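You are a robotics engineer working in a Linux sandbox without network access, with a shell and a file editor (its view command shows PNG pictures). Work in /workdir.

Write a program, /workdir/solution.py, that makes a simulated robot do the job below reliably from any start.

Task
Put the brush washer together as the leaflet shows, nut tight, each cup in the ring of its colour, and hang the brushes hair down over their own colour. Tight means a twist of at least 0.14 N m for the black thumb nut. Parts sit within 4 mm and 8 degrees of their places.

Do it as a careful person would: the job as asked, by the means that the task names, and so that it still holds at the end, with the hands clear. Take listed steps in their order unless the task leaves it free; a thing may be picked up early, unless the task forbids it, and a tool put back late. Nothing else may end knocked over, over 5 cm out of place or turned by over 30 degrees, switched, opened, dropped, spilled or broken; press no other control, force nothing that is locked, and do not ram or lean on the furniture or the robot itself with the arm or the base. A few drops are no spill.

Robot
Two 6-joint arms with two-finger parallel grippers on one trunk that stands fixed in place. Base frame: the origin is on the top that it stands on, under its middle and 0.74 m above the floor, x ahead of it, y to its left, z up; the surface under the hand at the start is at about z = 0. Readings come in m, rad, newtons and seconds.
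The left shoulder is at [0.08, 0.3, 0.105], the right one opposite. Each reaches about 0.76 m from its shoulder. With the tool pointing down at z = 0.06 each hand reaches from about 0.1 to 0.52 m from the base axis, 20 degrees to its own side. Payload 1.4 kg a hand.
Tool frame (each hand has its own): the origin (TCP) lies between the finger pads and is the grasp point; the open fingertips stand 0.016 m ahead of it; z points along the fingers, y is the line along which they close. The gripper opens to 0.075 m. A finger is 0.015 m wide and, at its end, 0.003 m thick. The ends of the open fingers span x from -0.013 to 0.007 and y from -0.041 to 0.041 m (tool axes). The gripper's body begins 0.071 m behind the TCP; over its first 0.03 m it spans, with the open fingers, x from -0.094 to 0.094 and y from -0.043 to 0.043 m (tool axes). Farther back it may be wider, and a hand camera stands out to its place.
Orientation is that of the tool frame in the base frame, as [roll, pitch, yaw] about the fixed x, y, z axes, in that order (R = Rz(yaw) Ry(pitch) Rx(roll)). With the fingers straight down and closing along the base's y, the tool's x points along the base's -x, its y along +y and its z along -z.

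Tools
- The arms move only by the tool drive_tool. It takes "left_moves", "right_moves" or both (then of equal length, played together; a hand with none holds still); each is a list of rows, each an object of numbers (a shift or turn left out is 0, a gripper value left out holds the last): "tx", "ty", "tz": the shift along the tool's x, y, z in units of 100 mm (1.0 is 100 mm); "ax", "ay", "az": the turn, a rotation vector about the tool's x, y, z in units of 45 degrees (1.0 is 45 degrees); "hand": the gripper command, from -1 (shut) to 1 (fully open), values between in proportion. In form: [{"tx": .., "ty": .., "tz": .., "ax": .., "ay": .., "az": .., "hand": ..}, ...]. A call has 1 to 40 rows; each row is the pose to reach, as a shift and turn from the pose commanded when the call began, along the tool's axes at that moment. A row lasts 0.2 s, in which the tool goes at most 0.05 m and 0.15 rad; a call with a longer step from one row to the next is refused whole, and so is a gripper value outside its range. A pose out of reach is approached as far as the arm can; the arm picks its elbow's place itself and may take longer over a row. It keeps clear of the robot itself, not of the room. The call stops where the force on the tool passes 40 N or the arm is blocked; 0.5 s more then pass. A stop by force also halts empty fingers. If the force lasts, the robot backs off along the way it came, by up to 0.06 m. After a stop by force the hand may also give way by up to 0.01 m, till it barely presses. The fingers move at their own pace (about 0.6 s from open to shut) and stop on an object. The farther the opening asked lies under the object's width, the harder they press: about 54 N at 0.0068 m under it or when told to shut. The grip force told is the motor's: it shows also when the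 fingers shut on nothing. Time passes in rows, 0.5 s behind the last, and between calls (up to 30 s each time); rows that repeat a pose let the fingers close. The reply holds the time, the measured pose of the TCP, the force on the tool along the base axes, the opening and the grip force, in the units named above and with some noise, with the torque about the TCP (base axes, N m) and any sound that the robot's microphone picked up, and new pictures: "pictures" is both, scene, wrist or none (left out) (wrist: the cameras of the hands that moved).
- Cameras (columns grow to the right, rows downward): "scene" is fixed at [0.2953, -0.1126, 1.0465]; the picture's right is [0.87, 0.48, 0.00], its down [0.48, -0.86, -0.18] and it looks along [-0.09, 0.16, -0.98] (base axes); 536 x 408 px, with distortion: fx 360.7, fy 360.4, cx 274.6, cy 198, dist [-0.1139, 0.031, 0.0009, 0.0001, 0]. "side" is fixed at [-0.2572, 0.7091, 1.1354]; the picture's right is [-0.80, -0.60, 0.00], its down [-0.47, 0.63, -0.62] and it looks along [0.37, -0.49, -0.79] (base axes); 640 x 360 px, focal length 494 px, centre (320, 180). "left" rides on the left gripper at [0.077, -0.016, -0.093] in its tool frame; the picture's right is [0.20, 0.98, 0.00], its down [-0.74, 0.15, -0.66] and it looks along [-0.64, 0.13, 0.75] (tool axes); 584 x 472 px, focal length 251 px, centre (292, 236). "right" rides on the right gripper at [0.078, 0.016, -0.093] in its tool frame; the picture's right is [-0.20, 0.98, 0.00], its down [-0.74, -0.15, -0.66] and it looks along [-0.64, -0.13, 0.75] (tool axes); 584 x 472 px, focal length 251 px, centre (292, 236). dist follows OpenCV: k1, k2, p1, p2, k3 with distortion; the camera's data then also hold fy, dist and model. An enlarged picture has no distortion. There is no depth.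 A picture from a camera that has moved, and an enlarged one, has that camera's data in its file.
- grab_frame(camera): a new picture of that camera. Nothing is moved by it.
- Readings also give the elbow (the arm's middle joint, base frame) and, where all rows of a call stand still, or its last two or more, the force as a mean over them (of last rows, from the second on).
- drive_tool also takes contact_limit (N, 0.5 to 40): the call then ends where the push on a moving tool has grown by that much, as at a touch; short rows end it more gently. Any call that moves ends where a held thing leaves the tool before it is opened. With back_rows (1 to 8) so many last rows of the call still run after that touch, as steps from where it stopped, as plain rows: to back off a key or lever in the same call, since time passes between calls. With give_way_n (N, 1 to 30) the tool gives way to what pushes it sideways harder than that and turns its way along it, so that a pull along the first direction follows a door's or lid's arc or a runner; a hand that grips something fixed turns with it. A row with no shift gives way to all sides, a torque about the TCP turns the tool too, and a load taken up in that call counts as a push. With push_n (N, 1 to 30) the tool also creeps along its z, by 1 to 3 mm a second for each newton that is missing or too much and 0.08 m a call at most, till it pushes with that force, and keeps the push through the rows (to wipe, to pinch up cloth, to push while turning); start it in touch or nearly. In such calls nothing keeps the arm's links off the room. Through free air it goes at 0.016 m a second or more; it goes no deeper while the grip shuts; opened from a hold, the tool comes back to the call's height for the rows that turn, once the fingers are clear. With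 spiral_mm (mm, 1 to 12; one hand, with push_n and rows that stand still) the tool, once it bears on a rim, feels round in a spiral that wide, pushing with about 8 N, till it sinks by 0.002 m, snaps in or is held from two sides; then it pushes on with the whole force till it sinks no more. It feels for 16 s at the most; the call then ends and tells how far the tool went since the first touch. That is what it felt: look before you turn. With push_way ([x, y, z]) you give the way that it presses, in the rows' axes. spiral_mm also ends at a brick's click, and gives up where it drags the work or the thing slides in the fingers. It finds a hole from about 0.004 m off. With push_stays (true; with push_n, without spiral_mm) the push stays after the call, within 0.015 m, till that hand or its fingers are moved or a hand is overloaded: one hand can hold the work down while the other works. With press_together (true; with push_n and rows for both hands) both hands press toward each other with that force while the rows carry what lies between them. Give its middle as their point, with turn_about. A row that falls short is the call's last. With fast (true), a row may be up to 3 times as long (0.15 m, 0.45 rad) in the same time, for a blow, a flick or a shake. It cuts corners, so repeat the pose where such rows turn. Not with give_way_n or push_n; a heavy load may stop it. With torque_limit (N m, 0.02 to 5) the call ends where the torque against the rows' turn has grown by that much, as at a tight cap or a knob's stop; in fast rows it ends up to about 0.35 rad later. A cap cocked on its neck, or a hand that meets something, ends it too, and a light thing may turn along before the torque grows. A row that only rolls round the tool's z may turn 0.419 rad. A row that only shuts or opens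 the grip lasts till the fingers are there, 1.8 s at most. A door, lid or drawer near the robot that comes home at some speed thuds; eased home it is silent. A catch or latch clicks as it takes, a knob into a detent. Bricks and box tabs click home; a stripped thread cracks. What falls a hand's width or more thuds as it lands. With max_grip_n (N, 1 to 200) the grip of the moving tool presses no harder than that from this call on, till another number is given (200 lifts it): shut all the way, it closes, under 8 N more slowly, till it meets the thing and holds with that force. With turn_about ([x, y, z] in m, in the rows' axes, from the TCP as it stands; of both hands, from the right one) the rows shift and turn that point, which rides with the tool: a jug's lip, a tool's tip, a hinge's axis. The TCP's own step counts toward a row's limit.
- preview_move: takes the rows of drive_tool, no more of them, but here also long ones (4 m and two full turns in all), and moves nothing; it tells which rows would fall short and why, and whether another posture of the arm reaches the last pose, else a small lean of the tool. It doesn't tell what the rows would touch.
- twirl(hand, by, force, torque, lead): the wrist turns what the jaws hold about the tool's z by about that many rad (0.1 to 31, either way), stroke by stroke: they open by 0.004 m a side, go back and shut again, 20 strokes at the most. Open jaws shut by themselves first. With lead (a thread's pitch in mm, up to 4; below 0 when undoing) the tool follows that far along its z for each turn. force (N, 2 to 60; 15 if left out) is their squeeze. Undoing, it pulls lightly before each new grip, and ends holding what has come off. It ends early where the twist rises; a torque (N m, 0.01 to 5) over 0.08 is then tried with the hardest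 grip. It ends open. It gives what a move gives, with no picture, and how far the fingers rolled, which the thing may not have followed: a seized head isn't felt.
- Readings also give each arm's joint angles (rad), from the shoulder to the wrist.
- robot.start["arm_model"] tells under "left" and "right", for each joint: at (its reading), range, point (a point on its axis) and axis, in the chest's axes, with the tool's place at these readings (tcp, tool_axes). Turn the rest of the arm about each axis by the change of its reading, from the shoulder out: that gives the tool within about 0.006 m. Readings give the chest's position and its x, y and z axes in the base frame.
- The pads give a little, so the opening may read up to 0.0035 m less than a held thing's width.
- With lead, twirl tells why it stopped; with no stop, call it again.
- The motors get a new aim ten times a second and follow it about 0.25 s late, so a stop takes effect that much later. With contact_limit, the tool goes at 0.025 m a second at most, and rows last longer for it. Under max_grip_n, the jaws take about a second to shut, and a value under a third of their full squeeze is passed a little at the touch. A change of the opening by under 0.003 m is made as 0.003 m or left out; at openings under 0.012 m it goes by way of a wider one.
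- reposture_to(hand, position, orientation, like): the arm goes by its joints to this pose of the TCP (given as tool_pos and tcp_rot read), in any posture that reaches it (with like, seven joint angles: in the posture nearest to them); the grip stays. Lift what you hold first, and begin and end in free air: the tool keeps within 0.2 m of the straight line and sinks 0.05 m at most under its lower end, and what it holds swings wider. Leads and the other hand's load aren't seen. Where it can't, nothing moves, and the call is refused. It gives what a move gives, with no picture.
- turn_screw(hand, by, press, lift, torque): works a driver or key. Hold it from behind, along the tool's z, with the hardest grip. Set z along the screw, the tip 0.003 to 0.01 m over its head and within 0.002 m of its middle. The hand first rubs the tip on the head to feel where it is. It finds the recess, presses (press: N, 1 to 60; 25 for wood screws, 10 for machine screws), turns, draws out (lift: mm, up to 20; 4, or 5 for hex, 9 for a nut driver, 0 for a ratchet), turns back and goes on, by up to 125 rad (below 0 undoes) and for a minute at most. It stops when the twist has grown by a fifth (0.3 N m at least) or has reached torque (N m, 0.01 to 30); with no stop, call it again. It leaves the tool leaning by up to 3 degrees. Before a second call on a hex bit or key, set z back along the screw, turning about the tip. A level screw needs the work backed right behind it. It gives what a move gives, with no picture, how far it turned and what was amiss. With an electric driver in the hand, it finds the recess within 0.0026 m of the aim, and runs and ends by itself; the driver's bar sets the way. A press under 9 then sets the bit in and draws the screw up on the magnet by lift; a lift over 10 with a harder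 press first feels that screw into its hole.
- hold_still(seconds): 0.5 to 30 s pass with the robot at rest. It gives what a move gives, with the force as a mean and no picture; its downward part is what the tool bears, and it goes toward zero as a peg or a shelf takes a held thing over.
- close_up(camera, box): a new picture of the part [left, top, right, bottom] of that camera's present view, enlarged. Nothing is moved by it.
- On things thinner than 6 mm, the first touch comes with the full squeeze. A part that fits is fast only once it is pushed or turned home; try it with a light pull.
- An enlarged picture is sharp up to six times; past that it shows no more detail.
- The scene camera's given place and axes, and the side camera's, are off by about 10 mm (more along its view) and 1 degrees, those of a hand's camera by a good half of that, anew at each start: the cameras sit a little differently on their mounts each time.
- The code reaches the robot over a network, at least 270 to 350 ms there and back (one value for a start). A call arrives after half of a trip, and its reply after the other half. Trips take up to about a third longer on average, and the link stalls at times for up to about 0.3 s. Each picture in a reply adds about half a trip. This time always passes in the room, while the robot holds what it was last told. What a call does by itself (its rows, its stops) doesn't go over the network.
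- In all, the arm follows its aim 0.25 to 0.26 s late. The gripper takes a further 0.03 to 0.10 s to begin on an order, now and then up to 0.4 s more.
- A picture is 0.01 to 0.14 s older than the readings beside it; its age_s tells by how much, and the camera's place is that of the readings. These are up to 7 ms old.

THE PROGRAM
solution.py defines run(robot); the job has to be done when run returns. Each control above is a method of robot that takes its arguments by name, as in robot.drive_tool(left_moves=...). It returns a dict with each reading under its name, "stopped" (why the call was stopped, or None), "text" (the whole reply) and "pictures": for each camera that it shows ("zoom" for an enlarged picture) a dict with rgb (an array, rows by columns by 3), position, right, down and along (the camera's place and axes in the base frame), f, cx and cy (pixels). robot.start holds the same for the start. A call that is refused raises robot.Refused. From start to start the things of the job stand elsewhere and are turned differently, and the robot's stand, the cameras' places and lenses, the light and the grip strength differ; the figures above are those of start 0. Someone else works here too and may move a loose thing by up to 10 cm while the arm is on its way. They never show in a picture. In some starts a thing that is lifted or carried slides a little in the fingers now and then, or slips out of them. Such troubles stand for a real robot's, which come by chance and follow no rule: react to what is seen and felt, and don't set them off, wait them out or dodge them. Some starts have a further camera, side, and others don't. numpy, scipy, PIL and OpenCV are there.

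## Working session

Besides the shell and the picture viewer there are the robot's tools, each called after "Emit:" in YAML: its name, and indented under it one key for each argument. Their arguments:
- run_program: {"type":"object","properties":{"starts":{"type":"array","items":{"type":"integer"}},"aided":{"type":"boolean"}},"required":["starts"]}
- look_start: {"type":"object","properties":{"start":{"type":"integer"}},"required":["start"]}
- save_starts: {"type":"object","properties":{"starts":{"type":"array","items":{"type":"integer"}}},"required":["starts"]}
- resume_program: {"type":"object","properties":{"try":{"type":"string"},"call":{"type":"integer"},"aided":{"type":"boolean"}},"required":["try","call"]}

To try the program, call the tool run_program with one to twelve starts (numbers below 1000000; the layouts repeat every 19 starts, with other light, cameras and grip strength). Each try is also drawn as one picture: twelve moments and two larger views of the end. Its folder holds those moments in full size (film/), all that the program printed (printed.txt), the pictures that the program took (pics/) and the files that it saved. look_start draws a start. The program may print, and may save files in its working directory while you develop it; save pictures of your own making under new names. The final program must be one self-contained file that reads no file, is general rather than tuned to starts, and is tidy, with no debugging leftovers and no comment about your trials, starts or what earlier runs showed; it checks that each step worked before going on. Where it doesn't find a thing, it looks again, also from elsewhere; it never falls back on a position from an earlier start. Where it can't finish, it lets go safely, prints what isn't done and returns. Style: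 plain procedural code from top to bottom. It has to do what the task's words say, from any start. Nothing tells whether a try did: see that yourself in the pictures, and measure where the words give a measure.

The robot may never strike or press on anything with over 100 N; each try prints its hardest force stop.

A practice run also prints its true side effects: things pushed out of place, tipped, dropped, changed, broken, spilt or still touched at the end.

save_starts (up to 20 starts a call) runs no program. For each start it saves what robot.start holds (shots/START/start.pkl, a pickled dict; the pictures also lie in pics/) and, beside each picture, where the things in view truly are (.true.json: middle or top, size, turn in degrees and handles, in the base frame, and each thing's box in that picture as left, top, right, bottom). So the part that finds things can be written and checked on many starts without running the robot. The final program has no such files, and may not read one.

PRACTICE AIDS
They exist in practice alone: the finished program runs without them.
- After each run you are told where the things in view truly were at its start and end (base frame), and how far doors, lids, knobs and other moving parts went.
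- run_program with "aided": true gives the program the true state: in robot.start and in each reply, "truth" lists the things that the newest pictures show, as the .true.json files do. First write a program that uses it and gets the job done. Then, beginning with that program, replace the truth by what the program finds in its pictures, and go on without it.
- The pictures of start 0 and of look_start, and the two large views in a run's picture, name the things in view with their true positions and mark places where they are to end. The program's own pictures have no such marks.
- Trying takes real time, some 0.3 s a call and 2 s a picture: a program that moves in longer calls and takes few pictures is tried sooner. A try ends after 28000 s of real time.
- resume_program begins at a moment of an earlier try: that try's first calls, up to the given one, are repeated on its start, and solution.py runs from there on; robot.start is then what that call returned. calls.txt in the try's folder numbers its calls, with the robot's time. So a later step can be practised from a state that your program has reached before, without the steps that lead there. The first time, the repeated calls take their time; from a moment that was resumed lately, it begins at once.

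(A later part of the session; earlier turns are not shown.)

Emit:
run_program:
  starts: [184,189,190,191,192,193,194,195,201,203,204,222]

```text
start 184: the program ran to its end; ended at 1503 s after 655 calls; force stops 0; side effects: none; picture: runs/044_start184/film.png
truly, at the start (base frame, m): brush washer base middle [0.283, 0.056, 0.018], turned -86.0 degrees; blue rinsing cup middle [0.099, 0.026, 0.023], turned -92.0 degrees; rinsing grid middle [0.067, -0.106, 0.027], turned -157.0 degrees; blue ringed brush middle [0.229, 0.269, 0.022], turned -79.0 degrees; blue ringed brush middle [0.211, 0.361, 0.022], turned -79.0 degrees; red rinsing cup middle [0.403, -0.107, 0.023], turned 17.0 degrees; rinsing grid middle [0.222, -0.16, 0.027], turned 41.0 degrees; red ringed brush middle [0.241, 0.209, 0.022], turned -79.0 degrees; red ringed brush middle [0.217, 0.33, 0.022], turned -79.0 degrees; yellow rinsing cup middle [0.341, -0.237, 0.023], turned -180.0 degrees; rinsing grid middle [0.403, -0.328, 0.027], turned -102.0 degrees; yellow ringed brush middle [0.235, 0.239, 0.022], turned -79.0 degrees; yellow ringed brush middle [0.223, 0.3, 0.022], turned -79.0 degrees; hexagonal post middle [0.415, 0.023, 0.008], turned 86.0 degrees; three-armed hanger middle [0.44, 0.291, 0.01], turned 172.0 degrees; black thumb nut middle [0.202, -0.074, 0.008], turned 98.0 degrees
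truly, at the end (base frame, m): brush washer base middle [0.283, 0.056, 0.018], turned -86.0 degrees; blue rinsing cup middle [0.335, 0.06, 0.035], turned 138.0 degrees; rinsing grid middle [0.261, 0.01, 0.043], turned 179.0 degrees; blue ringed brush middle [0.336, 0.044, 0.129], turned 11.0 degrees; blue ringed brush middle [0.334, 0.073, 0.129], turned -56.0 degrees; red rinsing cup middle [0.254, 0.099, 0.035], turned -159.0 degrees; rinsing grid middle [0.253, 0.099, 0.043], turned -29.0 degrees; red ringed brush middle [0.242, 0.091, 0.129], turned 89.0 degrees; red ringed brush middle [0.267, 0.107, 0.129], turned 95.0 degrees; yellow rinsing cup middle [0.26, 0.009, 0.035], turned 123.0 degrees; rinsing grid middle [0.334, 0.06, 0.043], turned -81.0 degrees; yellow ringed brush middle [0.247, 0.016, 0.129], turned 93.0 degrees; yellow ringed brush middle [0.273, 0.003, 0.129], turned 92.0 degrees; hexagonal post middle [0.283, 0.056, 0.075], turned -26.0 degrees; three-armed hanger middle [0.281, 0.06, 0.116], turned 34.0 degrees; black thumb nut middle [0.283, 0.056, 0.134], turned 15.0 degrees
All done.

start 189: the program ran to its end; ended at 1350 s after 612 calls; force stops 0; side effects: none; picture: runs/044_start189/film.png
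truly, at the start (base frame, m): brush washer base middle [0.337, 0.199, 0.018], turned -88.0 degrees; blue rinsing cup middle [0.364, 0.013, 0.023], turned -172.0 degrees; rinsing grid middle [0.128, 0.044, 0.027], turned -117.0 degrees; blue ringed brush middle [0.205, 0.413, 0.022], turned -94.0 degrees; blue ringed brush middle [0.211, 0.505, 0.022], turned -94.0 degrees; red rinsing cup middle [0.485, 0.108, 0.023], turned 153.0 degrees; rinsing grid middle [0.26, -0.073, 0.027], turned -92.0 degrees; red ringed brush middle [0.2, 0.351, 0.022], turned -94.0 degrees; red ringed brush middle [0.209, 0.475, 0.022], turned -94.0 degrees; yellow rinsing cup middle [0.215, 0.042, 0.023], turned 8.0 degrees; rinsing grid middle [0.467, -0.023, 0.027], turned 163.0 degrees; yellow ringed brush middle [0.203, 0.382, 0.022], turned -94.0 degrees; yellow ringed brush middle [0.207, 0.444, 0.022], turned -94.0 degrees; hexagonal post middle [0.486, 0.23, 0.008], turned 70.0 degrees; three-armed hanger middle [0.446, 0.392, 0.01], turned 76.0 degrees; black thumb nut middle [0.191, 0.216, 0.008], turned 114.0 degrees
truly, at the end (base frame, m): brush washer base middle [0.337, 0.199, 0.018], turned -88.0 degrees; blue rinsing cup middle [0.389, 0.201, 0.035], turned -121.0 degrees; rinsing grid middle [0.309, 0.244, 0.043], turned -55.0 degrees; blue ringed brush middle [0.39, 0.187, 0.129], turned 129.0 degrees; blue ringed brush middle [0.388, 0.217, 0.129], turned 34.0 degrees; red rinsing cup middle [0.309, 0.243, 0.035], turned 122.0 degrees; rinsing grid middle [0.389, 0.202, 0.043], turned -120.0 degrees; red ringed brush middle [0.296, 0.233, 0.129], turned 80.0 degrees; red ringed brush middle [0.321, 0.25, 0.129], turned 34.0 degrees; yellow rinsing cup middle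 [0.312, 0.153, 0.035], turned 143.0 degrees; rinsing grid middle [0.313, 0.154, 0.043], turned 165.0 degrees; yellow ringed brush middle [0.301, 0.159, 0.129], turned 91.0 degrees; yellow ringed brush middle [0.328, 0.145, 0.129], turned 121.0 degrees; hexagonal post middle [0.337, 0.199, 0.075], turned -88.0 degrees; three-armed hanger middle [0.335, 0.195, 0.116], turned 154.0 degrees; black thumb nut middle [0.337, 0.199, 0.134], turned -125.0 degrees
All done.

start 190: the program ran to its end; ended at 1340 s after 628 calls; force stops 0; side effects: none; picture: runs/044_start190/film.png
truly, at the start (base frame, m): brush washer base middle [0.306, 0.1, 0.018], turned -93.0 degrees; blue rinsing cup middle [0.41, -0.17, 0.023], turned 78.0 degrees; rinsing grid middle [0.192, -0.039, 0.027], turned -84.0 degrees; blue ringed brush middle [0.305, 0.317, 0.022], turned -83.0 degrees; blue ringed brush middle [0.293, 0.409, 0.022], turned -83.0 degrees; red rinsing cup middle [0.474, -0.075, 0.023], turned -148.0 degrees; rinsing grid middle [0.289, -0.131, 0.027], turned 5.0 degrees; red ringed brush middle [0.312, 0.255, 0.022], turned -83.0 degrees; red ringed brush middle [0.297, 0.378, 0.022], turned -83.0 degrees; yellow rinsing cup middle [0.153, -0.136, 0.023], turned 59.0 degrees; rinsing grid middle [0.487, -0.177, 0.027], turned 164.0 degrees; yellow ringed brush middle [0.308, 0.286, 0.022], turned -83.0 degrees; yellow ringed brush middle [0.301, 0.348, 0.022], turned -83.0 degrees; hexagonal post middle [0.447, 0.224, 0.008], turned 84.0 degrees; three-armed hanger middle [0.501, 0.397, 0.01], turned -130.0 degrees; black thumb nut middle [0.144, 0.182, 0.008], turned -5.0 degrees
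truly, at the end (base frame, m): brush washer base middle [0.306, 0.1, 0.018], turned -94.0 degrees; blue rinsing cup middle [0.358, 0.097, 0.035], turned 58.0 degrees; rinsing grid middle [0.282, 0.146, 0.043], turned -119.0 degrees; blue ringed brush middle [0.358, 0.109, 0.129], turned -7.0 degrees; blue ringed brush middle [0.355, 0.079, 0.129], turned -9.0 degrees; red rinsing cup middle [0.282, 0.146, 0.035], turned -79.0 degrees; rinsing grid middle [0.36, 0.097, 0.043], turned 59.0 degrees; red ringed brush middle [0.299, 0.154, 0.129], turned -6.0 degrees; red ringed brush middle [0.272, 0.141, 0.129], turned 87.0 degrees; yellow rinsing cup middle [0.278, 0.056, 0.035], turned 83.0 degrees; rinsing grid middle [0.278, 0.057, 0.043], turned 159.0 degrees; yellow ringed brush middle [0.286, 0.05, 0.129], turned 93.0 degrees; yellow ringed brush middle [0.262, 0.067, 0.129], turned 96.0 degrees; hexagonal post middle [0.306, 0.1, 0.075], turned -94.0 degrees; three-armed hanger middle [0.303, 0.096, 0.116], turned 143.0 degrees; black thumb nut middle [0.306, 0.1, 0.134], turned 34.0 degrees
All done.

start 191: the program ran to its end; ended at 1440 s after 666 calls; force stops 0; side effects: none; picture: runs/044_start191/film.png
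truly, at the start (base frame, m): brush washer base middle [0.29, 0.099, 0.018], turned -94.0 degrees; blue rinsing cup middle [0.316, -0.062, 0.023], turned -96.0 degrees; rinsing grid middle [0.104, -0.088, 0.027], turned -24.0 degrees; blue ringed brush middle [0.309, 0.304, 0.022], turned -99.0 degrees; blue ringed brush middle [0.323, 0.396, 0.022], turned -99.0 degrees; red rinsing cup middle [0.393, -0.068, 0.023], turned -90.0 degrees; rinsing grid middle [0.232, -0.087, 0.027], turned 57.0 degrees; red ringed brush middle [0.299, 0.243, 0.022], turned -99.0 degrees; red ringed brush middle [0.318, 0.366, 0.022], turned -99.0 degrees; yellow rinsing cup middle [0.102, 0.072, 0.023], turned -96.0 degrees; rinsing grid middle [0.4, -0.187, 0.027], turned -147.0 degrees; yellow ringed brush middle [0.304, 0.274, 0.022], turned -99.0 degrees; yellow ringed brush middle [0.313, 0.335, 0.022], turned -99.0 degrees; hexagonal post middle [0.427, 0.115, 0.008], turned 91.0 degrees; three-armed hanger middle [0.503, 0.334, 0.01], turned 95.0 degrees; black thumb nut middle [0.444, 0.009, 0.008], turned -129.0 degrees
truly, at the end (base frame, m): brush washer base middle [0.29, 0.099, 0.018], turned -94.0 degrees; blue rinsing cup middle [0.341, 0.096, 0.035], turned -85.0 degrees; rinsing grid middle [0.261, 0.058, 0.043], turned 32.0 degrees; blue ringed brush middle [0.342, 0.111, 0.129], turned -2.0 degrees; blue ringed brush middle [0.341, 0.081, 0.129], turned 117.0 degrees; red rinsing cup middle [0.267, 0.146, 0.035], turned 19.0 degrees; rinsing grid middle [0.266, 0.147, 0.043], turned 67.0 degrees; red ringed brush middle [0.28, 0.152, 0.129], turned -1.0 degrees; red ringed brush middle [0.253, 0.139, 0.129], turned 88.0 degrees; yellow rinsing cup middle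 [0.261, 0.057, 0.035], turned -25.0 degrees; rinsing grid middle [0.342, 0.096, 0.043], turned -1.0 degrees; yellow ringed brush middle [0.275, 0.048, 0.129], turned 92.0 degrees; yellow ringed brush middle [0.251, 0.064, 0.129], turned 85.0 degrees; hexagonal post middle [0.29, 0.099, 0.075], turned 26.0 degrees; three-armed hanger middle [0.288, 0.095, 0.116], turned 147.0 degrees; black thumb nut middle [0.29, 0.099, 0.134], turned 137.0 degrees
All done.

start 192: the program ran to its end; ended at 1615 s after 728 calls; force stops 0; side effects: none; picture: runs/044_start192/film.png
truly, at the start (base frame, m): brush washer base middle [0.331, 0.112, 0.018], turned -91.0 degrees; blue rinsing cup middle [0.09, 0.039, 0.023], turned -96.0 degrees; rinsing grid middle [0.208, -0.177, 0.027], turned 0.0 degrees; blue ringed brush middle [0.215, 0.317, 0.022], turned -89.0 degrees; blue ringed brush middle [0.214, 0.41, 0.022], turned -89.0 degrees; red rinsing cup middle [0.391, -0.074, 0.023], turned -22.0 degrees; rinsing grid middle [0.283, -0.078, 0.027], turned -179.0 degrees; red ringed brush middle [0.216, 0.255, 0.022], turned -89.0 degrees; red ringed brush middle [0.214, 0.379, 0.022], turned -89.0 degrees; yellow rinsing cup middle [0.195, -0.034, 0.023], turned -111.0 degrees; rinsing grid middle [0.475, -0.129, 0.027], turned 77.0 degrees; yellow ringed brush middle [0.216, 0.286, 0.022], turned -89.0 degrees; yellow ringed brush middle [0.215, 0.348, 0.022], turned -89.0 degrees; hexagonal post middle [0.482, 0.143, 0.008], turned 99.0 degrees; three-armed hanger middle [0.522, 0.389, 0.01], turned 167.0 degrees; black thumb nut middle [0.326, -0.145, 0.008], turned -120.0 degrees
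truly, at the end (base frame, m): brush washer base middle [0.331, 0.112, 0.018], turned -91.0 degrees; blue rinsing cup middle [0.383, 0.111, 0.035], turned 128.0 degrees; rinsing grid middle [0.305, 0.068, 0.043], turned -44.0 degrees; blue ringed brush middle [0.382, 0.094, 0.129], turned -153.0 degrees; blue ringed brush middle [0.384, 0.124, 0.129], turned -2.0 degrees; red rinsing cup middle [0.305, 0.157, 0.035], turned -33.0 degrees; rinsing grid middle [0.305, 0.158, 0.043], turned -179.0 degrees; red ringed brush middle [0.321, 0.164, 0.129], turned 31.0 degrees; red ringed brush middle [0.294, 0.151, 0.129], turned 88.0 degrees; yellow rinsing cup middle [0.304, 0.067, 0.035], turned 129.0 degrees; rinsing grid middle [0.383, 0.112, 0.043], turned 152.0 degrees; yellow ringed brush middle [0.29, 0.076, 0.129], turned 126.0 degrees; yellow ringed brush middle [0.316, 0.06, 0.129], turned 97.0 degrees; hexagonal post middle [0.331, 0.111, 0.075], turned -91.0 degrees; three-armed hanger middle [0.329, 0.107, 0.116], turned 147.0 degrees; black thumb nut middle [0.331, 0.111, 0.134], turned -136.0 degrees
Trying to fit in the red cup: the red cup is not where it was.
All done.

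start 193: the program ran to its end; ended at 1398 s after 635 calls; force stops 0; side effects: none; picture: runs/044_start193/film.png
truly, at the start (base frame, m): brush washer base middle [0.325, 0.2, 0.018], turned -90.0 degrees; blue rinsing cup middle [0.335, 0.007, 0.023], turned -45.0 degrees; rinsing grid middle [0.196, -0.101, 0.027], turned 55.0 degrees; blue ringed brush middle [0.292, 0.417, 0.022], turned -104.0 degrees; blue ringed brush middle [0.314, 0.507, 0.022], turned -104.0 degrees; red rinsing cup middle [0.082, 0.076, 0.023], turned -160.0 degrees; rinsing grid middle [0.34, -0.088, 0.027], turned -90.0 degrees; red ringed brush middle [0.277, 0.357, 0.022], turned -104.0 degrees; red ringed brush middle [0.307, 0.477, 0.022], turned -104.0 degrees; yellow rinsing cup middle [0.171, 0.151, 0.023], turned -113.0 degrees; rinsing grid middle [0.429, 0.031, 0.027], turned 51.0 degrees; yellow ringed brush middle [0.285, 0.387, 0.022], turned -104.0 degrees; yellow ringed brush middle [0.3, 0.447, 0.022], turned -104.0 degrees; hexagonal post middle [0.453, 0.267, 0.008], turned 87.0 degrees; three-armed hanger middle [0.535, 0.46, 0.01], turned 9.0 degrees; black thumb nut middle [0.447, -0.098, 0.008], turned -37.0 degrees
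truly, at the end (base frame, m): brush washer base middle [0.325, 0.2, 0.018], turned -90.0 degrees; blue rinsing cup middle [0.377, 0.201, 0.035], turned -92.0 degrees; rinsing grid middle [0.3, 0.156, 0.043], turned -126.0 degrees; blue ringed brush middle [0.376, 0.217, 0.129], turned 31.0 degrees; blue ringed brush middle [0.377, 0.186, 0.129], turned 122.0 degrees; red rinsing cup middle [0.299, 0.244, 0.035], turned 152.0 degrees; rinsing grid middle [0.298, 0.243, 0.043], turned -90.0 degrees; red ringed brush middle [0.311, 0.252, 0.129], turned 29.0 degrees; red ringed brush middle [0.286, 0.238, 0.129], turned 114.0 degrees; yellow rinsing cup middle [0.299, 0.155, 0.035], turned 34.0 degrees; rinsing grid middle [0.377, 0.2, 0.043], turned 35.0 degrees; yellow ringed brush middle [0.287, 0.162, 0.129], turned 109.0 degrees; yellow ringed brush middle [0.313, 0.148, 0.129], turned 109.0 degrees; hexagonal post middle [0.325, 0.2, 0.075], turned 30.0 degrees; three-armed hanger middle [0.329, 0.2, 0.116], turned -89.0 degrees; black thumb nut middle [0.325, 0.2, 0.134], turned -84.0 degrees
All done.

start 194: the program ran to its end; ended at 1501 s after 657 calls; force stops 0; side effects: none; picture: runs/044_start194/film.png
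truly, at the start (base frame, m): brush washer base middle [0.281, 0.055, 0.018], turned -95.0 degrees; blue rinsing cup middle [0.113, 0.013, 0.023], turned 81.0 degrees; rinsing grid middle [0.436, -0.271, 0.027], turned -43.0 degrees; blue ringed brush middle [0.232, 0.265, 0.022], turned -79.0 degrees; blue ringed brush middle [0.213, 0.356, 0.022], turned -79.0 degrees; red rinsing cup middle [0.369, -0.177, 0.023], turned -93.0 degrees; rinsing grid middle [0.281, -0.134, 0.027], turned 133.0 degrees; red ringed brush middle [0.244, 0.204, 0.022], turned -79.0 degrees; red ringed brush middle [0.22, 0.326, 0.022], turned -79.0 degrees; yellow rinsing cup middle [0.074, -0.085, 0.023], turned 157.0 degrees; rinsing grid middle [0.141, -0.232, 0.027], turned -61.0 degrees; yellow ringed brush middle [0.238, 0.234, 0.022], turned -79.0 degrees; yellow ringed brush middle [0.226, 0.295, 0.022], turned -79.0 degrees; hexagonal post middle [0.423, 0.063, 0.008], turned 102.0 degrees; three-armed hanger middle [0.442, 0.334, 0.01], turned -67.0 degrees; black thumb nut middle [0.455, -0.132, 0.008], turned 108.0 degrees
truly, at the end (base frame, m): brush washer base middle [0.281, 0.055, 0.018], turned -95.0 degrees; blue rinsing cup middle [0.333, 0.051, 0.035], turned -178.0 degrees; rinsing grid middle [0.251, 0.014, 0.043], turned 12.0 degrees; blue ringed brush middle [0.334, 0.064, 0.129], turned -6.0 degrees; blue ringed brush middle [0.331, 0.035, 0.129], turned -7.0 degrees; red rinsing cup middle [0.258, 0.102, 0.035], turned 127.0 degrees; rinsing grid middle [0.333, 0.052, 0.043], turned 113.0 degrees; red ringed brush middle [0.246, 0.096, 0.129], turned 84.0 degrees; red ringed brush middle [0.274, 0.109, 0.129], turned 84.0 degrees; yellow rinsing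 cup middle [0.251, 0.013, 0.035], turned -147.0 degrees; rinsing grid middle [0.258, 0.103, 0.043], turned -111.0 degrees; yellow ringed brush middle [0.262, 0.005, 0.129], turned 82.0 degrees; yellow ringed brush middle [0.238, 0.023, 0.129], turned 109.0 degrees; hexagonal post middle [0.281, 0.055, 0.075], turned 85.0 degrees; three-armed hanger middle [0.279, 0.059, 0.116], turned 24.0 degrees; black thumb nut middle [0.281, 0.055, 0.134], turned -152.0 degrees
All done.

start 195: the program ran to its end; ended at 1509 s after 664 calls; force stops 0; side effects: none; picture: runs/044_start195/film.png
truly, at the start (base frame, m): brush washer base middle [0.279, 0.049, 0.018], turned -96.0 degrees; blue rinsing cup middle [0.197, -0.138, 0.023], turned -21.0 degrees; rinsing grid middle [0.133, 0.013, 0.027], turned -16.0 degrees; blue ringed brush middle [0.22, 0.253, 0.022], turned -96.0 degrees; blue ringed brush middle [0.229, 0.346, 0.022], turned -96.0 degrees; red rinsing cup middle [0.373, -0.11, 0.023], turned 16.0 degrees; rinsing grid middle [0.289, -0.116, 0.027], turned 122.0 degrees; red ringed brush middle [0.214, 0.191, 0.022], turned -96.0 degrees; red ringed brush middle [0.226, 0.315, 0.022], turned -96.0 degrees; yellow rinsing cup middle [0.126, 0.11, 0.023], turned 113.0 degrees; rinsing grid middle [0.423, -0.205, 0.027], turned 41.0 degrees; yellow ringed brush middle [0.217, 0.222, 0.022], turned -96.0 degrees; yellow ringed brush middle [0.223, 0.284, 0.022], turned -96.0 degrees; hexagonal post middle [0.43, 0.1, 0.008], turned 101.0 degrees; three-armed hanger middle [0.471, 0.343, 0.01], turned 63.0 degrees; black thumb nut middle [0.515, 0.214, 0.008], turned -105.0 degrees
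truly, at the end (base frame, m): brush washer base middle [0.279, 0.049, 0.018], turned -96.0 degrees; blue rinsing cup middle [0.33, 0.044, 0.035], turned -176.0 degrees; rinsing grid middle [0.246, 0.008, 0.043], turned 39.0 degrees; blue ringed brush middle [0.329, 0.029, 0.129], turned -160.0 degrees; blue ringed brush middle [0.332, 0.058, 0.129], turned -42.0 degrees; red rinsing cup middle [0.258, 0.096, 0.035], turned -169.0 degrees; rinsing grid middle [0.331, 0.045, 0.043], turned -109.0 degrees; red ringed brush middle [0.271, 0.103, 0.129], turned -5.0 degrees; red ringed brush middle [0.244, 0.091, 0.129], turned 53.0 degrees; yellow rinsing cup middle [0.247, 0.008, 0.035], turned -149.0 degrees; rinsing grid middle [0.257, 0.096, 0.043], turned 95.0 degrees; yellow ringed brush middle [0.26, -0.001, 0.129], turned 127.0 degrees; yellow ringed brush middle [0.237, 0.016, 0.129], turned 137.0 degrees; hexagonal post middle [0.279, 0.049, 0.075], turned 83.0 degrees; three-armed hanger middle [0.277, 0.053, 0.116], turned 24.0 degrees; black thumb nut middle [0.279, 0.049, 0.134], turned -171.0 degrees
All done.

start 201: the program ran to its end; ended at 1500 s after 666 calls; force stops 0; side effects: none; picture: runs/044_start201/film.png
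truly, at the start (base frame, m): brush washer base middle [0.253, 0.104, 0.018], turned -88.0 degrees; blue rinsing cup middle [0.307, -0.053, 0.023], turned 82.0 degrees; rinsing grid middle [0.387, -0.095, 0.027], turned 109.0 degrees; blue ringed brush middle [0.267, 0.304, 0.022], turned -77.0 degrees; blue ringed brush middle [0.245, 0.395, 0.022], turned -77.0 degrees; red rinsing cup middle [0.343, -0.183, 0.023], turned 81.0 degrees; rinsing grid middle [0.416, -0.003, 0.027], turned 13.0 degrees; red ringed brush middle [0.281, 0.244, 0.022], turned -77.0 degrees; red ringed brush middle [0.252, 0.365, 0.022], turned -77.0 degrees; yellow rinsing cup middle [0.124, -0.1, 0.023], turned -177.0 degrees; rinsing grid middle [0.472, -0.195, 0.027], turned -150.0 degrees; yellow ringed brush middle [0.274, 0.274, 0.022], turned -77.0 degrees; yellow ringed brush middle [0.259, 0.334, 0.022], turned -77.0 degrees; hexagonal post middle [0.467, 0.139, 0.008], turned 115.0 degrees; three-armed hanger middle [0.559, 0.394, 0.01], turned -119.0 degrees; black thumb nut middle [0.461, -0.084, 0.008], turned -4.0 degrees
truly, at the end (base frame, m): brush washer base middle [0.253, 0.104, 0.018], turned -88.0 degrees; blue rinsing cup middle [0.306, 0.105, 0.035], turned -51.0 degrees; rinsing grid middle [0.307, 0.106, 0.043], turned -174.0 degrees; blue ringed brush middle [0.305, 0.088, 0.129], turned 0.0 degrees; blue ringed brush middle [0.305, 0.117, 0.129], turned 2.0 degrees; red rinsing cup middle [0.226, 0.148, 0.035], turned -67.0 degrees; rinsing grid middle [0.225, 0.147, 0.043], turned -16.0 degrees; red ringed brush middle [0.24, 0.157, 0.129], turned -2.0 degrees; red ringed brush middle [0.215, 0.141, 0.129], turned 53.0 degrees; yellow rinsing cup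 middle [0.228, 0.057, 0.035], turned 155.0 degrees; rinsing grid middle [0.228, 0.057, 0.043], turned -42.0 degrees; yellow ringed brush middle [0.239, 0.051, 0.129], turned 88.0 degrees; yellow ringed brush middle [0.213, 0.068, 0.129], turned 80.0 degrees; hexagonal post middle [0.253, 0.104, 0.075], turned -88.0 degrees; three-armed hanger middle [0.251, 0.1, 0.116], turned 149.0 degrees; black thumb nut middle [0.253, 0.104, 0.134], turned 12.0 degrees
Trying to fit in the second yellow brush: the fingers do not get down to the second yellow brush.
All done.

start 203: the program ran to its end; ended at 1846 s after 765 calls; force stops 0; side effects: none; picture: runs/044_start203/film.png
truly, at the start (base frame, m): brush washer base middle [0.283, 0.056, 0.018], turned -86.0 degrees; blue rinsing cup middle [0.099, 0.026, 0.023], turned -92.0 degrees; rinsing grid middle [0.067, -0.106, 0.027], turned -157.0 degrees; blue ringed brush middle [0.229, 0.269, 0.022], turned -79.0 degrees; blue ringed brush middle [0.211, 0.361, 0.022], turned -79.0 degrees; red rinsing cup middle [0.403, -0.107, 0.023], turned 17.0 degrees; rinsing grid middle [0.222, -0.16, 0.027], turned 41.0 degrees; red ringed brush middle [0.241, 0.209, 0.022], turned -79.0 degrees; red ringed brush middle [0.217, 0.33, 0.022], turned -79.0 degrees; yellow rinsing cup middle [0.341, -0.237, 0.023], turned -180.0 degrees; rinsing grid middle [0.403, -0.328, 0.027], turned -102.0 degrees; yellow ringed brush middle [0.235, 0.239, 0.022], turned -79.0 degrees; yellow ringed brush middle [0.223, 0.3, 0.022], turned -79.0 degrees; hexagonal post middle [0.415, 0.023, 0.008], turned 86.0 degrees; three-armed hanger middle [0.44, 0.291, 0.01], turned 172.0 degrees; black thumb nut middle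 [0.202, -0.074, 0.008], turned 98.0 degrees
truly, at the end (base frame, m): brush washer base middle [0.283, 0.056, 0.018], turned -86.0 degrees; blue rinsing cup middle [0.335, 0.06, 0.035], turned 56.0 degrees; rinsing grid middle [0.261, 0.009, 0.043], turned 132.0 degrees; blue ringed brush middle [0.334, 0.074, 0.129], turned 4.0 degrees; blue ringed brush middle [0.336, 0.044, 0.129], turned -149.0 degrees; red rinsing cup middle [0.254, 0.099, 0.035], turned -160.0 degrees; rinsing grid middle [0.254, 0.1, 0.043], turned -16.0 degrees; red ringed brush middle [0.243, 0.091, 0.129], turned 94.0 degrees; red ringed brush middle [0.267, 0.108, 0.129], turned 94.0 degrees; yellow rinsing cup middle [0.261, 0.009, 0.035], turned -101.0 degrees; rinsing grid middle [0.334, 0.059, 0.043], turned 50.0 degrees; yellow ringed brush middle [0.246, 0.017, 0.129], turned 94.0 degrees; yellow ringed brush middle [0.273, 0.003, 0.129], turned 92.0 degrees; hexagonal post middle [0.283, 0.056, 0.075], turned -26.0 degrees; three-armed hanger middle [0.281, 0.052, 0.116], turned 153.0 degrees; black thumb nut middle [0.283, 0.056, 0.134], turned -5.0 degrees
Trying to fit in the nut: the nut does not go into its seat.
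Trying to fit in the first red brush: neither hand's camera shows the washer where it was.
Trying to fit in the first red brush: neither hand's camera shows the washer where it was.
Trying to fit in the first red brush: neither hand's camera shows the washer where it was.
All done.

start 204: the program ran to its end; ended at 1465 s after 662 calls; force stops 0; side effects: none; picture: runs/044_start204/film.png
truly, at the start (base frame, m): brush washer base middle [0.322, 0.105, 0.018], turned -86.0 degrees; blue rinsing cup middle [0.346, -0.076, 0.023], turned 77.0 degrees; rinsing grid middle [0.249, -0.171, 0.027], turned 22.0 degrees; blue ringed brush middle [0.269, 0.31, 0.022], turned -90.0 degrees; blue ringed brush middle [0.27, 0.403, 0.022], turned -90.0 degrees; red rinsing cup middle [0.47, -0.128, 0.023], turned -83.0 degrees; rinsing grid middle [0.458, -0.266, 0.027], turned -91.0 degrees; red ringed brush middle [0.269, 0.248, 0.022], turned -90.0 degrees; red ringed brush middle [0.27, 0.372, 0.022], turned -90.0 degrees; yellow rinsing cup middle [0.138, 0.023, 0.023], turned -124.0 degrees; rinsing grid middle [0.399, -0.155, 0.027], turned 86.0 degrees; yellow ringed brush middle [0.269, 0.279, 0.022], turned -90.0 degrees; yellow ringed brush middle [0.27, 0.341, 0.022], turned -90.0 degrees; hexagonal post middle [0.486, 0.068, 0.008], turned 100.0 degrees; three-armed hanger middle [0.527, 0.355, 0.01], turned 130.0 degrees; black thumb nut middle [0.242, -0.08, 0.008], turned 77.0 degrees
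truly, at the end (base frame, m): brush washer base middle [0.322, 0.105, 0.018], turned -86.0 degrees; blue rinsing cup middle [0.373, 0.108, 0.035], turned 22.0 degrees; rinsing grid middle [0.294, 0.148, 0.043], turned 86.0 degrees; blue ringed brush middle [0.372, 0.124, 0.129], turned 5.0 degrees; blue ringed brush middle [0.375, 0.094, 0.129], turned 3.0 degrees; red rinsing cup middle [0.293, 0.148, 0.035], turned 28.0 degrees; rinsing grid middle [0.374, 0.109, 0.043], turned -101.0 degrees; red ringed brush middle [0.304, 0.156, 0.129], turned 4.0 degrees; red ringed brush middle [0.28, 0.14, 0.129], turned 94.0 degrees; yellow rinsing cup middle [0.298, 0.058, 0.035], turned -45.0 degrees; rinsing grid middle [0.298, 0.059, 0.043], turned 150.0 degrees; yellow ringed brush middle [0.286, 0.065, 0.129], turned 102.0 degrees; yellow ringed brush middle [0.313, 0.052, 0.129], turned 86.0 degrees; hexagonal post middle [0.322, 0.105, 0.075], turned 34.0 degrees; three-armed hanger middle [0.319, 0.109, 0.116], turned 34.0 degrees; black thumb nut middle [0.322, 0.105, 0.134], turned 53.0 degrees
Trying to fit in the post: the fingers do not get down to the post.
All done.

start 222: the program ran to its end; ended at 1511 s after 673 calls; force stops 0; side effects: none; picture: runs/044_start222/film.png
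truly, at the start (base frame, m): brush washer base middle [0.283, 0.056, 0.018], turned -86.0 degrees; blue rinsing cup middle [0.099, 0.026, 0.023], turned -92.0 degrees; rinsing grid middle [0.067, -0.106, 0.027], turned -157.0 degrees; blue ringed brush middle [0.229, 0.269, 0.022], turned -79.0 degrees; blue ringed brush middle [0.211, 0.361, 0.022], turned -79.0 degrees; red rinsing cup middle [0.403, -0.107, 0.023], turned 17.0 degrees; rinsing grid middle [0.222, -0.16, 0.027], turned 41.0 degrees; red ringed brush middle [0.241, 0.209, 0.022], turned -79.0 degrees; red ringed brush middle [0.217, 0.33, 0.022], turned -79.0 degrees; yellow rinsing cup middle [0.341, -0.237, 0.023], turned -180.0 degrees; rinsing grid middle [0.403, -0.328, 0.027], turned -102.0 degrees; yellow ringed brush middle [0.235, 0.239, 0.022], turned -79.0 degrees; yellow ringed brush middle [0.223, 0.3, 0.022], turned -79.0 degrees; hexagonal post middle [0.415, 0.023, 0.008], turned 86.0 degrees; three-armed hanger middle [0.44, 0.291, 0.01], turned 172.0 degrees; black thumb nut middle [0.202, -0.074, 0.008], turned 98.0 degrees
truly, at the end (base frame, m): brush washer base middle [0.283, 0.056, 0.018], turned -86.0 degrees; blue rinsing cup middle [0.336, 0.059, 0.035], turned 61.0 degrees; rinsing grid middle [0.26, 0.009, 0.043], turned 177.0 degrees; blue ringed brush middle [0.336, 0.044, 0.129], turned 6.0 degrees; blue ringed brush middle [0.334, 0.073, 0.129], turned -32.0 degrees; red rinsing cup middle [0.255, 0.1, 0.035], turned -129.0 degrees; rinsing grid middle [0.335, 0.059, 0.043], turned 75.0 degrees; red ringed brush middle [0.267, 0.108, 0.129], turned -10.0 degrees; red ringed brush middle [0.242, 0.091, 0.129], turned 80.0 degrees; yellow rinsing cup middle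 [0.26, 0.009, 0.035], turned -172.0 degrees; rinsing grid middle [0.255, 0.099, 0.043], turned -24.0 degrees; yellow ringed brush middle [0.272, 0.003, 0.129], turned 93.0 degrees; yellow ringed brush middle [0.246, 0.016, 0.129], turned 118.0 degrees; hexagonal post middle [0.283, 0.056, 0.075], turned -26.0 degrees; three-armed hanger middle [0.28, 0.06, 0.116], turned 33.0 degrees; black thumb nut middle [0.283, 0.056, 0.134], turned -32.0 degrees
All done.
```

```bash
cd /workdir; cmp solution.py /tmp/solution_clean_044.py && echo same; cat > /tmp/chk.py <<'EOF'
import numpy as np
# start: base x,y,yaw | cups b,r,y | grids | post xy,yaw | hanger yaw | nut xy | brushes b,b,r,r,y,y   (mm, from the true end states)
D={
184:((283,56,-86),[(335,60),(254,99),(260,9)],[(261,10),(253,99),(334,60)],(283,56,-26),34,(283,56),[(336,44),(334,73),(242,91),(267,107),(247,16),(273,3)]),
189:((337,199,-88),[(389,201),(309,243),(312,153)],[(309,244),(389,202),(313,154)],(337,199,-88),154,(337,199),[(390,187),(388,217),(296,233),(321,250),(301,159),(328,145)]),
190:((306,100,-94),[(358,97),(282,146),(278,56)],[(282,146),(360,97),(278,57)],(306,100,-94),143,(306,100),[(358,109),(355,79),(299,154),(272,141),(286,50),(262,67)]),
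191:((290,99,-94),[(341,96),(267,146),(261,57)],[(261,58),(266,147),(342,96)],(290,99,26),147,(290,99),[(342,111),(341,81),(280,152),(253,139),(275,48),(251,64)]),
192:((331,112,-91),[(383,111),(305,157),(304,67)],[(305,68),(305,158),(383,112)],(331,111,-91),147,(331,111),[(382,94),(384,124),(321,164),(294,151),(290,76),(316,60)]),
193:((325,200,-90),[(377,201),(299,244),(299,155)],[(300,156),(298,243),(377,200)],(325,200,30),-89,(325,200),[(376,217),(377,186),(311,252),(286,238),(287,162),(313,148)]),
194:((281,55,-95),[(333,51),(258,102),(251,13)],[(251,14),(333,52),(258,103)],(281,55,85),24,(281,55),[(334,64),(331,35),(246,96),(274,109),(262,5),(238,23)]),
195:((279,49,-96),[(330,44),(258,96),(247,8)],[(246,8),(331,45),(257,96)],(279,49,83),24,(279,49),[(329,29),(332,58),(271,103),(244,91),(260,-1),(237,16)]),
201:((253,104,-88),[(306,105),(226,148),(228,57)],[(307,106),(225,147),(228,57)],(253,104,-88),149,(253,104),[(305,88),(305,117),(240,157),(215,141),(239,51),(213,68)]),
203:((283,56,-86),[(335,60),(254,99),(261,9)],[(261,9),(254,100),(334,59)],(283,56,-26),153,(283,56),[(334,74),(336,44),(243,91),(267,108),(246,17),(273,3)]),
204:((322,105,-86),[(373,108),(293,148),(298,58)],[(294,148),(374,109),(298,59)],(322,105,34),34,(322,105),[(372,124),(375,94),(304,156),(280,140),(286,65),(313,52)]),
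222:((283,56,-86),[(336,59),(255,100),(260,9)],[(260,9),(335,59),(255,99)],(283,56,-26),33,(283,56),[(336,44),(334,73),(267,108),(242,91),(272,3),(246,16)])}
for s,(b,c,g,p,h,n,br) in D.items():
    a=np.radians(b[2]+90+120*np.arange(3)); u=np.c_[np.cos(a),np.sin(a)]; R=np.array(b[:2])+52*u; t=u[:,::-1]*[-1,1]
    L=np.linalg.norm
    print(s,'cups %.1f'%L(c-R,axis=1).max(),'grids %.1f'%L(np.array(g)[None]-R[:,None],axis=2).min(1).max(),'post %.1f %+d'%(L(np.subtract(p[:2],b[:2])),(p[2]-b[2]+30)%60-30),'hanger %+d'%((h-b[2]+60)%120-60),
      'brushes %.1f'%max(min(L(np.array(br[2*k+i])-R[k]-sg*15*t[k]) for i in (0,1)) for k in range(3) for sg in (-1,1)))
EOF
python3 /tmp/chk.py; grep -n "#" solution.py | grep -i "start \|trial run\|earlier\|debug\|todo\|tried" ; grep -n "open(\|pickle\|imwrite\|import " solution.py
```

```text
same
184 cups 0.4 grids 1.1 post 0.0 +0 hanger +0 brushes 1.6
189 cups 0.6 grids 1.2 post 0.0 +0 hanger +2 brushes 2.4
190 cups 1.4 grids 2.2 post 0.0 +0 hanger -3 brushes 3.7
191 cups 1.1 grids 2.1 post 0.0 +0 hanger +1 brushes 2.5
192 cups 0.9 grids 1.0 post 1.0 +0 hanger -2 brushes 2.2
193 cups 1.0 grids 2.3 post 0.0 +0 hanger +1 brushes 2.2
194 cups 1.0 grids 1.6 post 0.0 +0 hanger -1 brushes 2.2
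195 cups 1.8 grids 2.7 post 0.0 -1 hanger +0 brushes 1.1
201 cups 1.3 grids 2.0 post 0.0 +0 hanger -3 brushes 3.8
203 cups 0.8 grids 1.1 post 0.0 +0 hanger -1 brushes 1.5
204 cups 1.2 grids 1.4 post 0.0 +0 hanger +0 brushes 1.4
222 cups 1.4 grids 1.1 post 0.0 +0 hanger -1 brushes 1.7
8:from contextlib import suppress
10:import cv2
11:import numpy as np
12:from scipy.optimize import least_squares
13:from scipy.spatial import ConvexHull
14:from scipy.spatial.transform import Rotation
```

View /workdir/runs/044_start203/film.png

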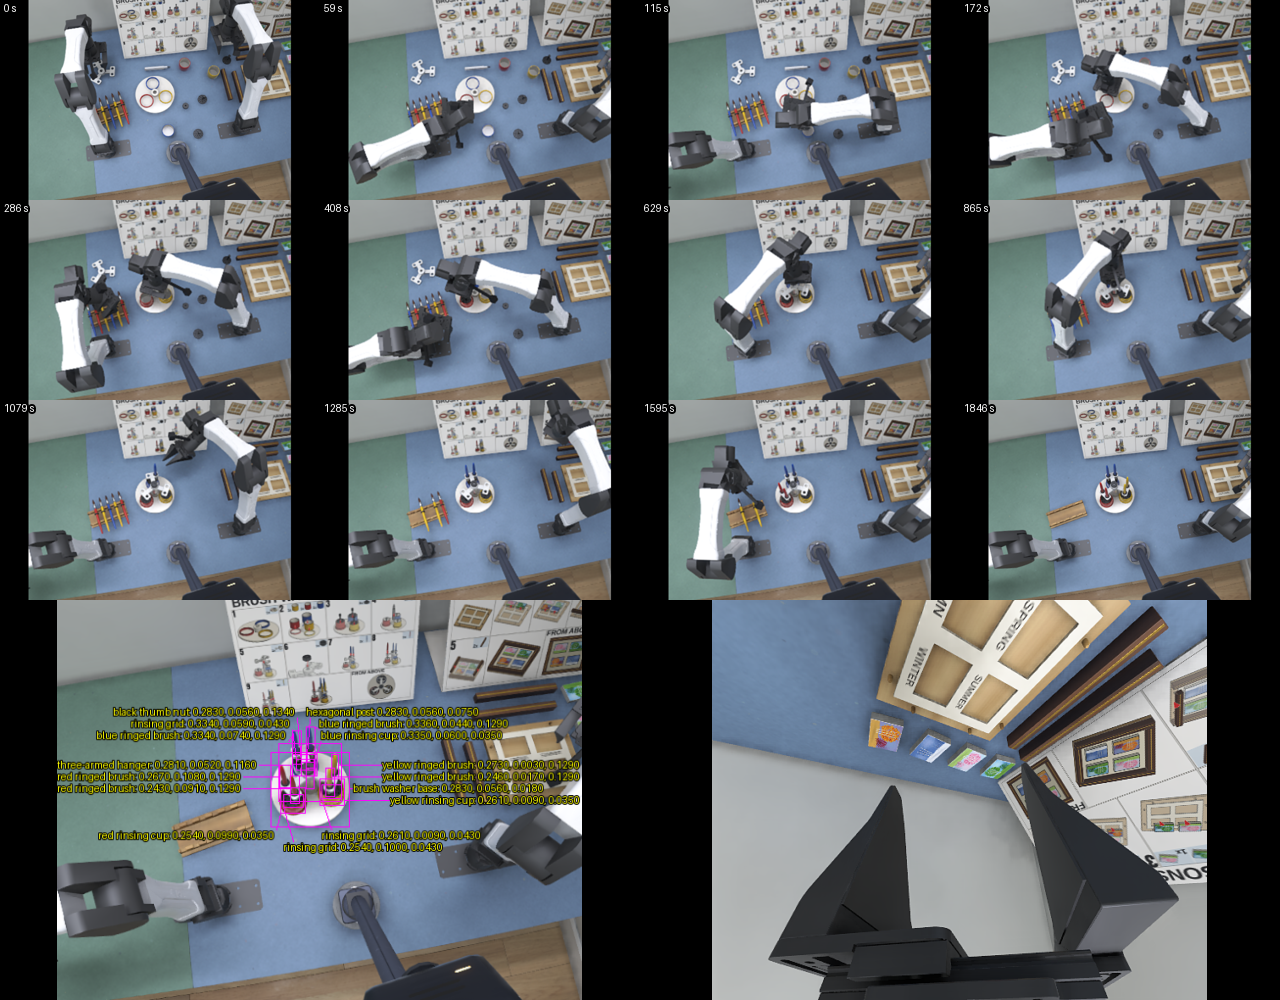

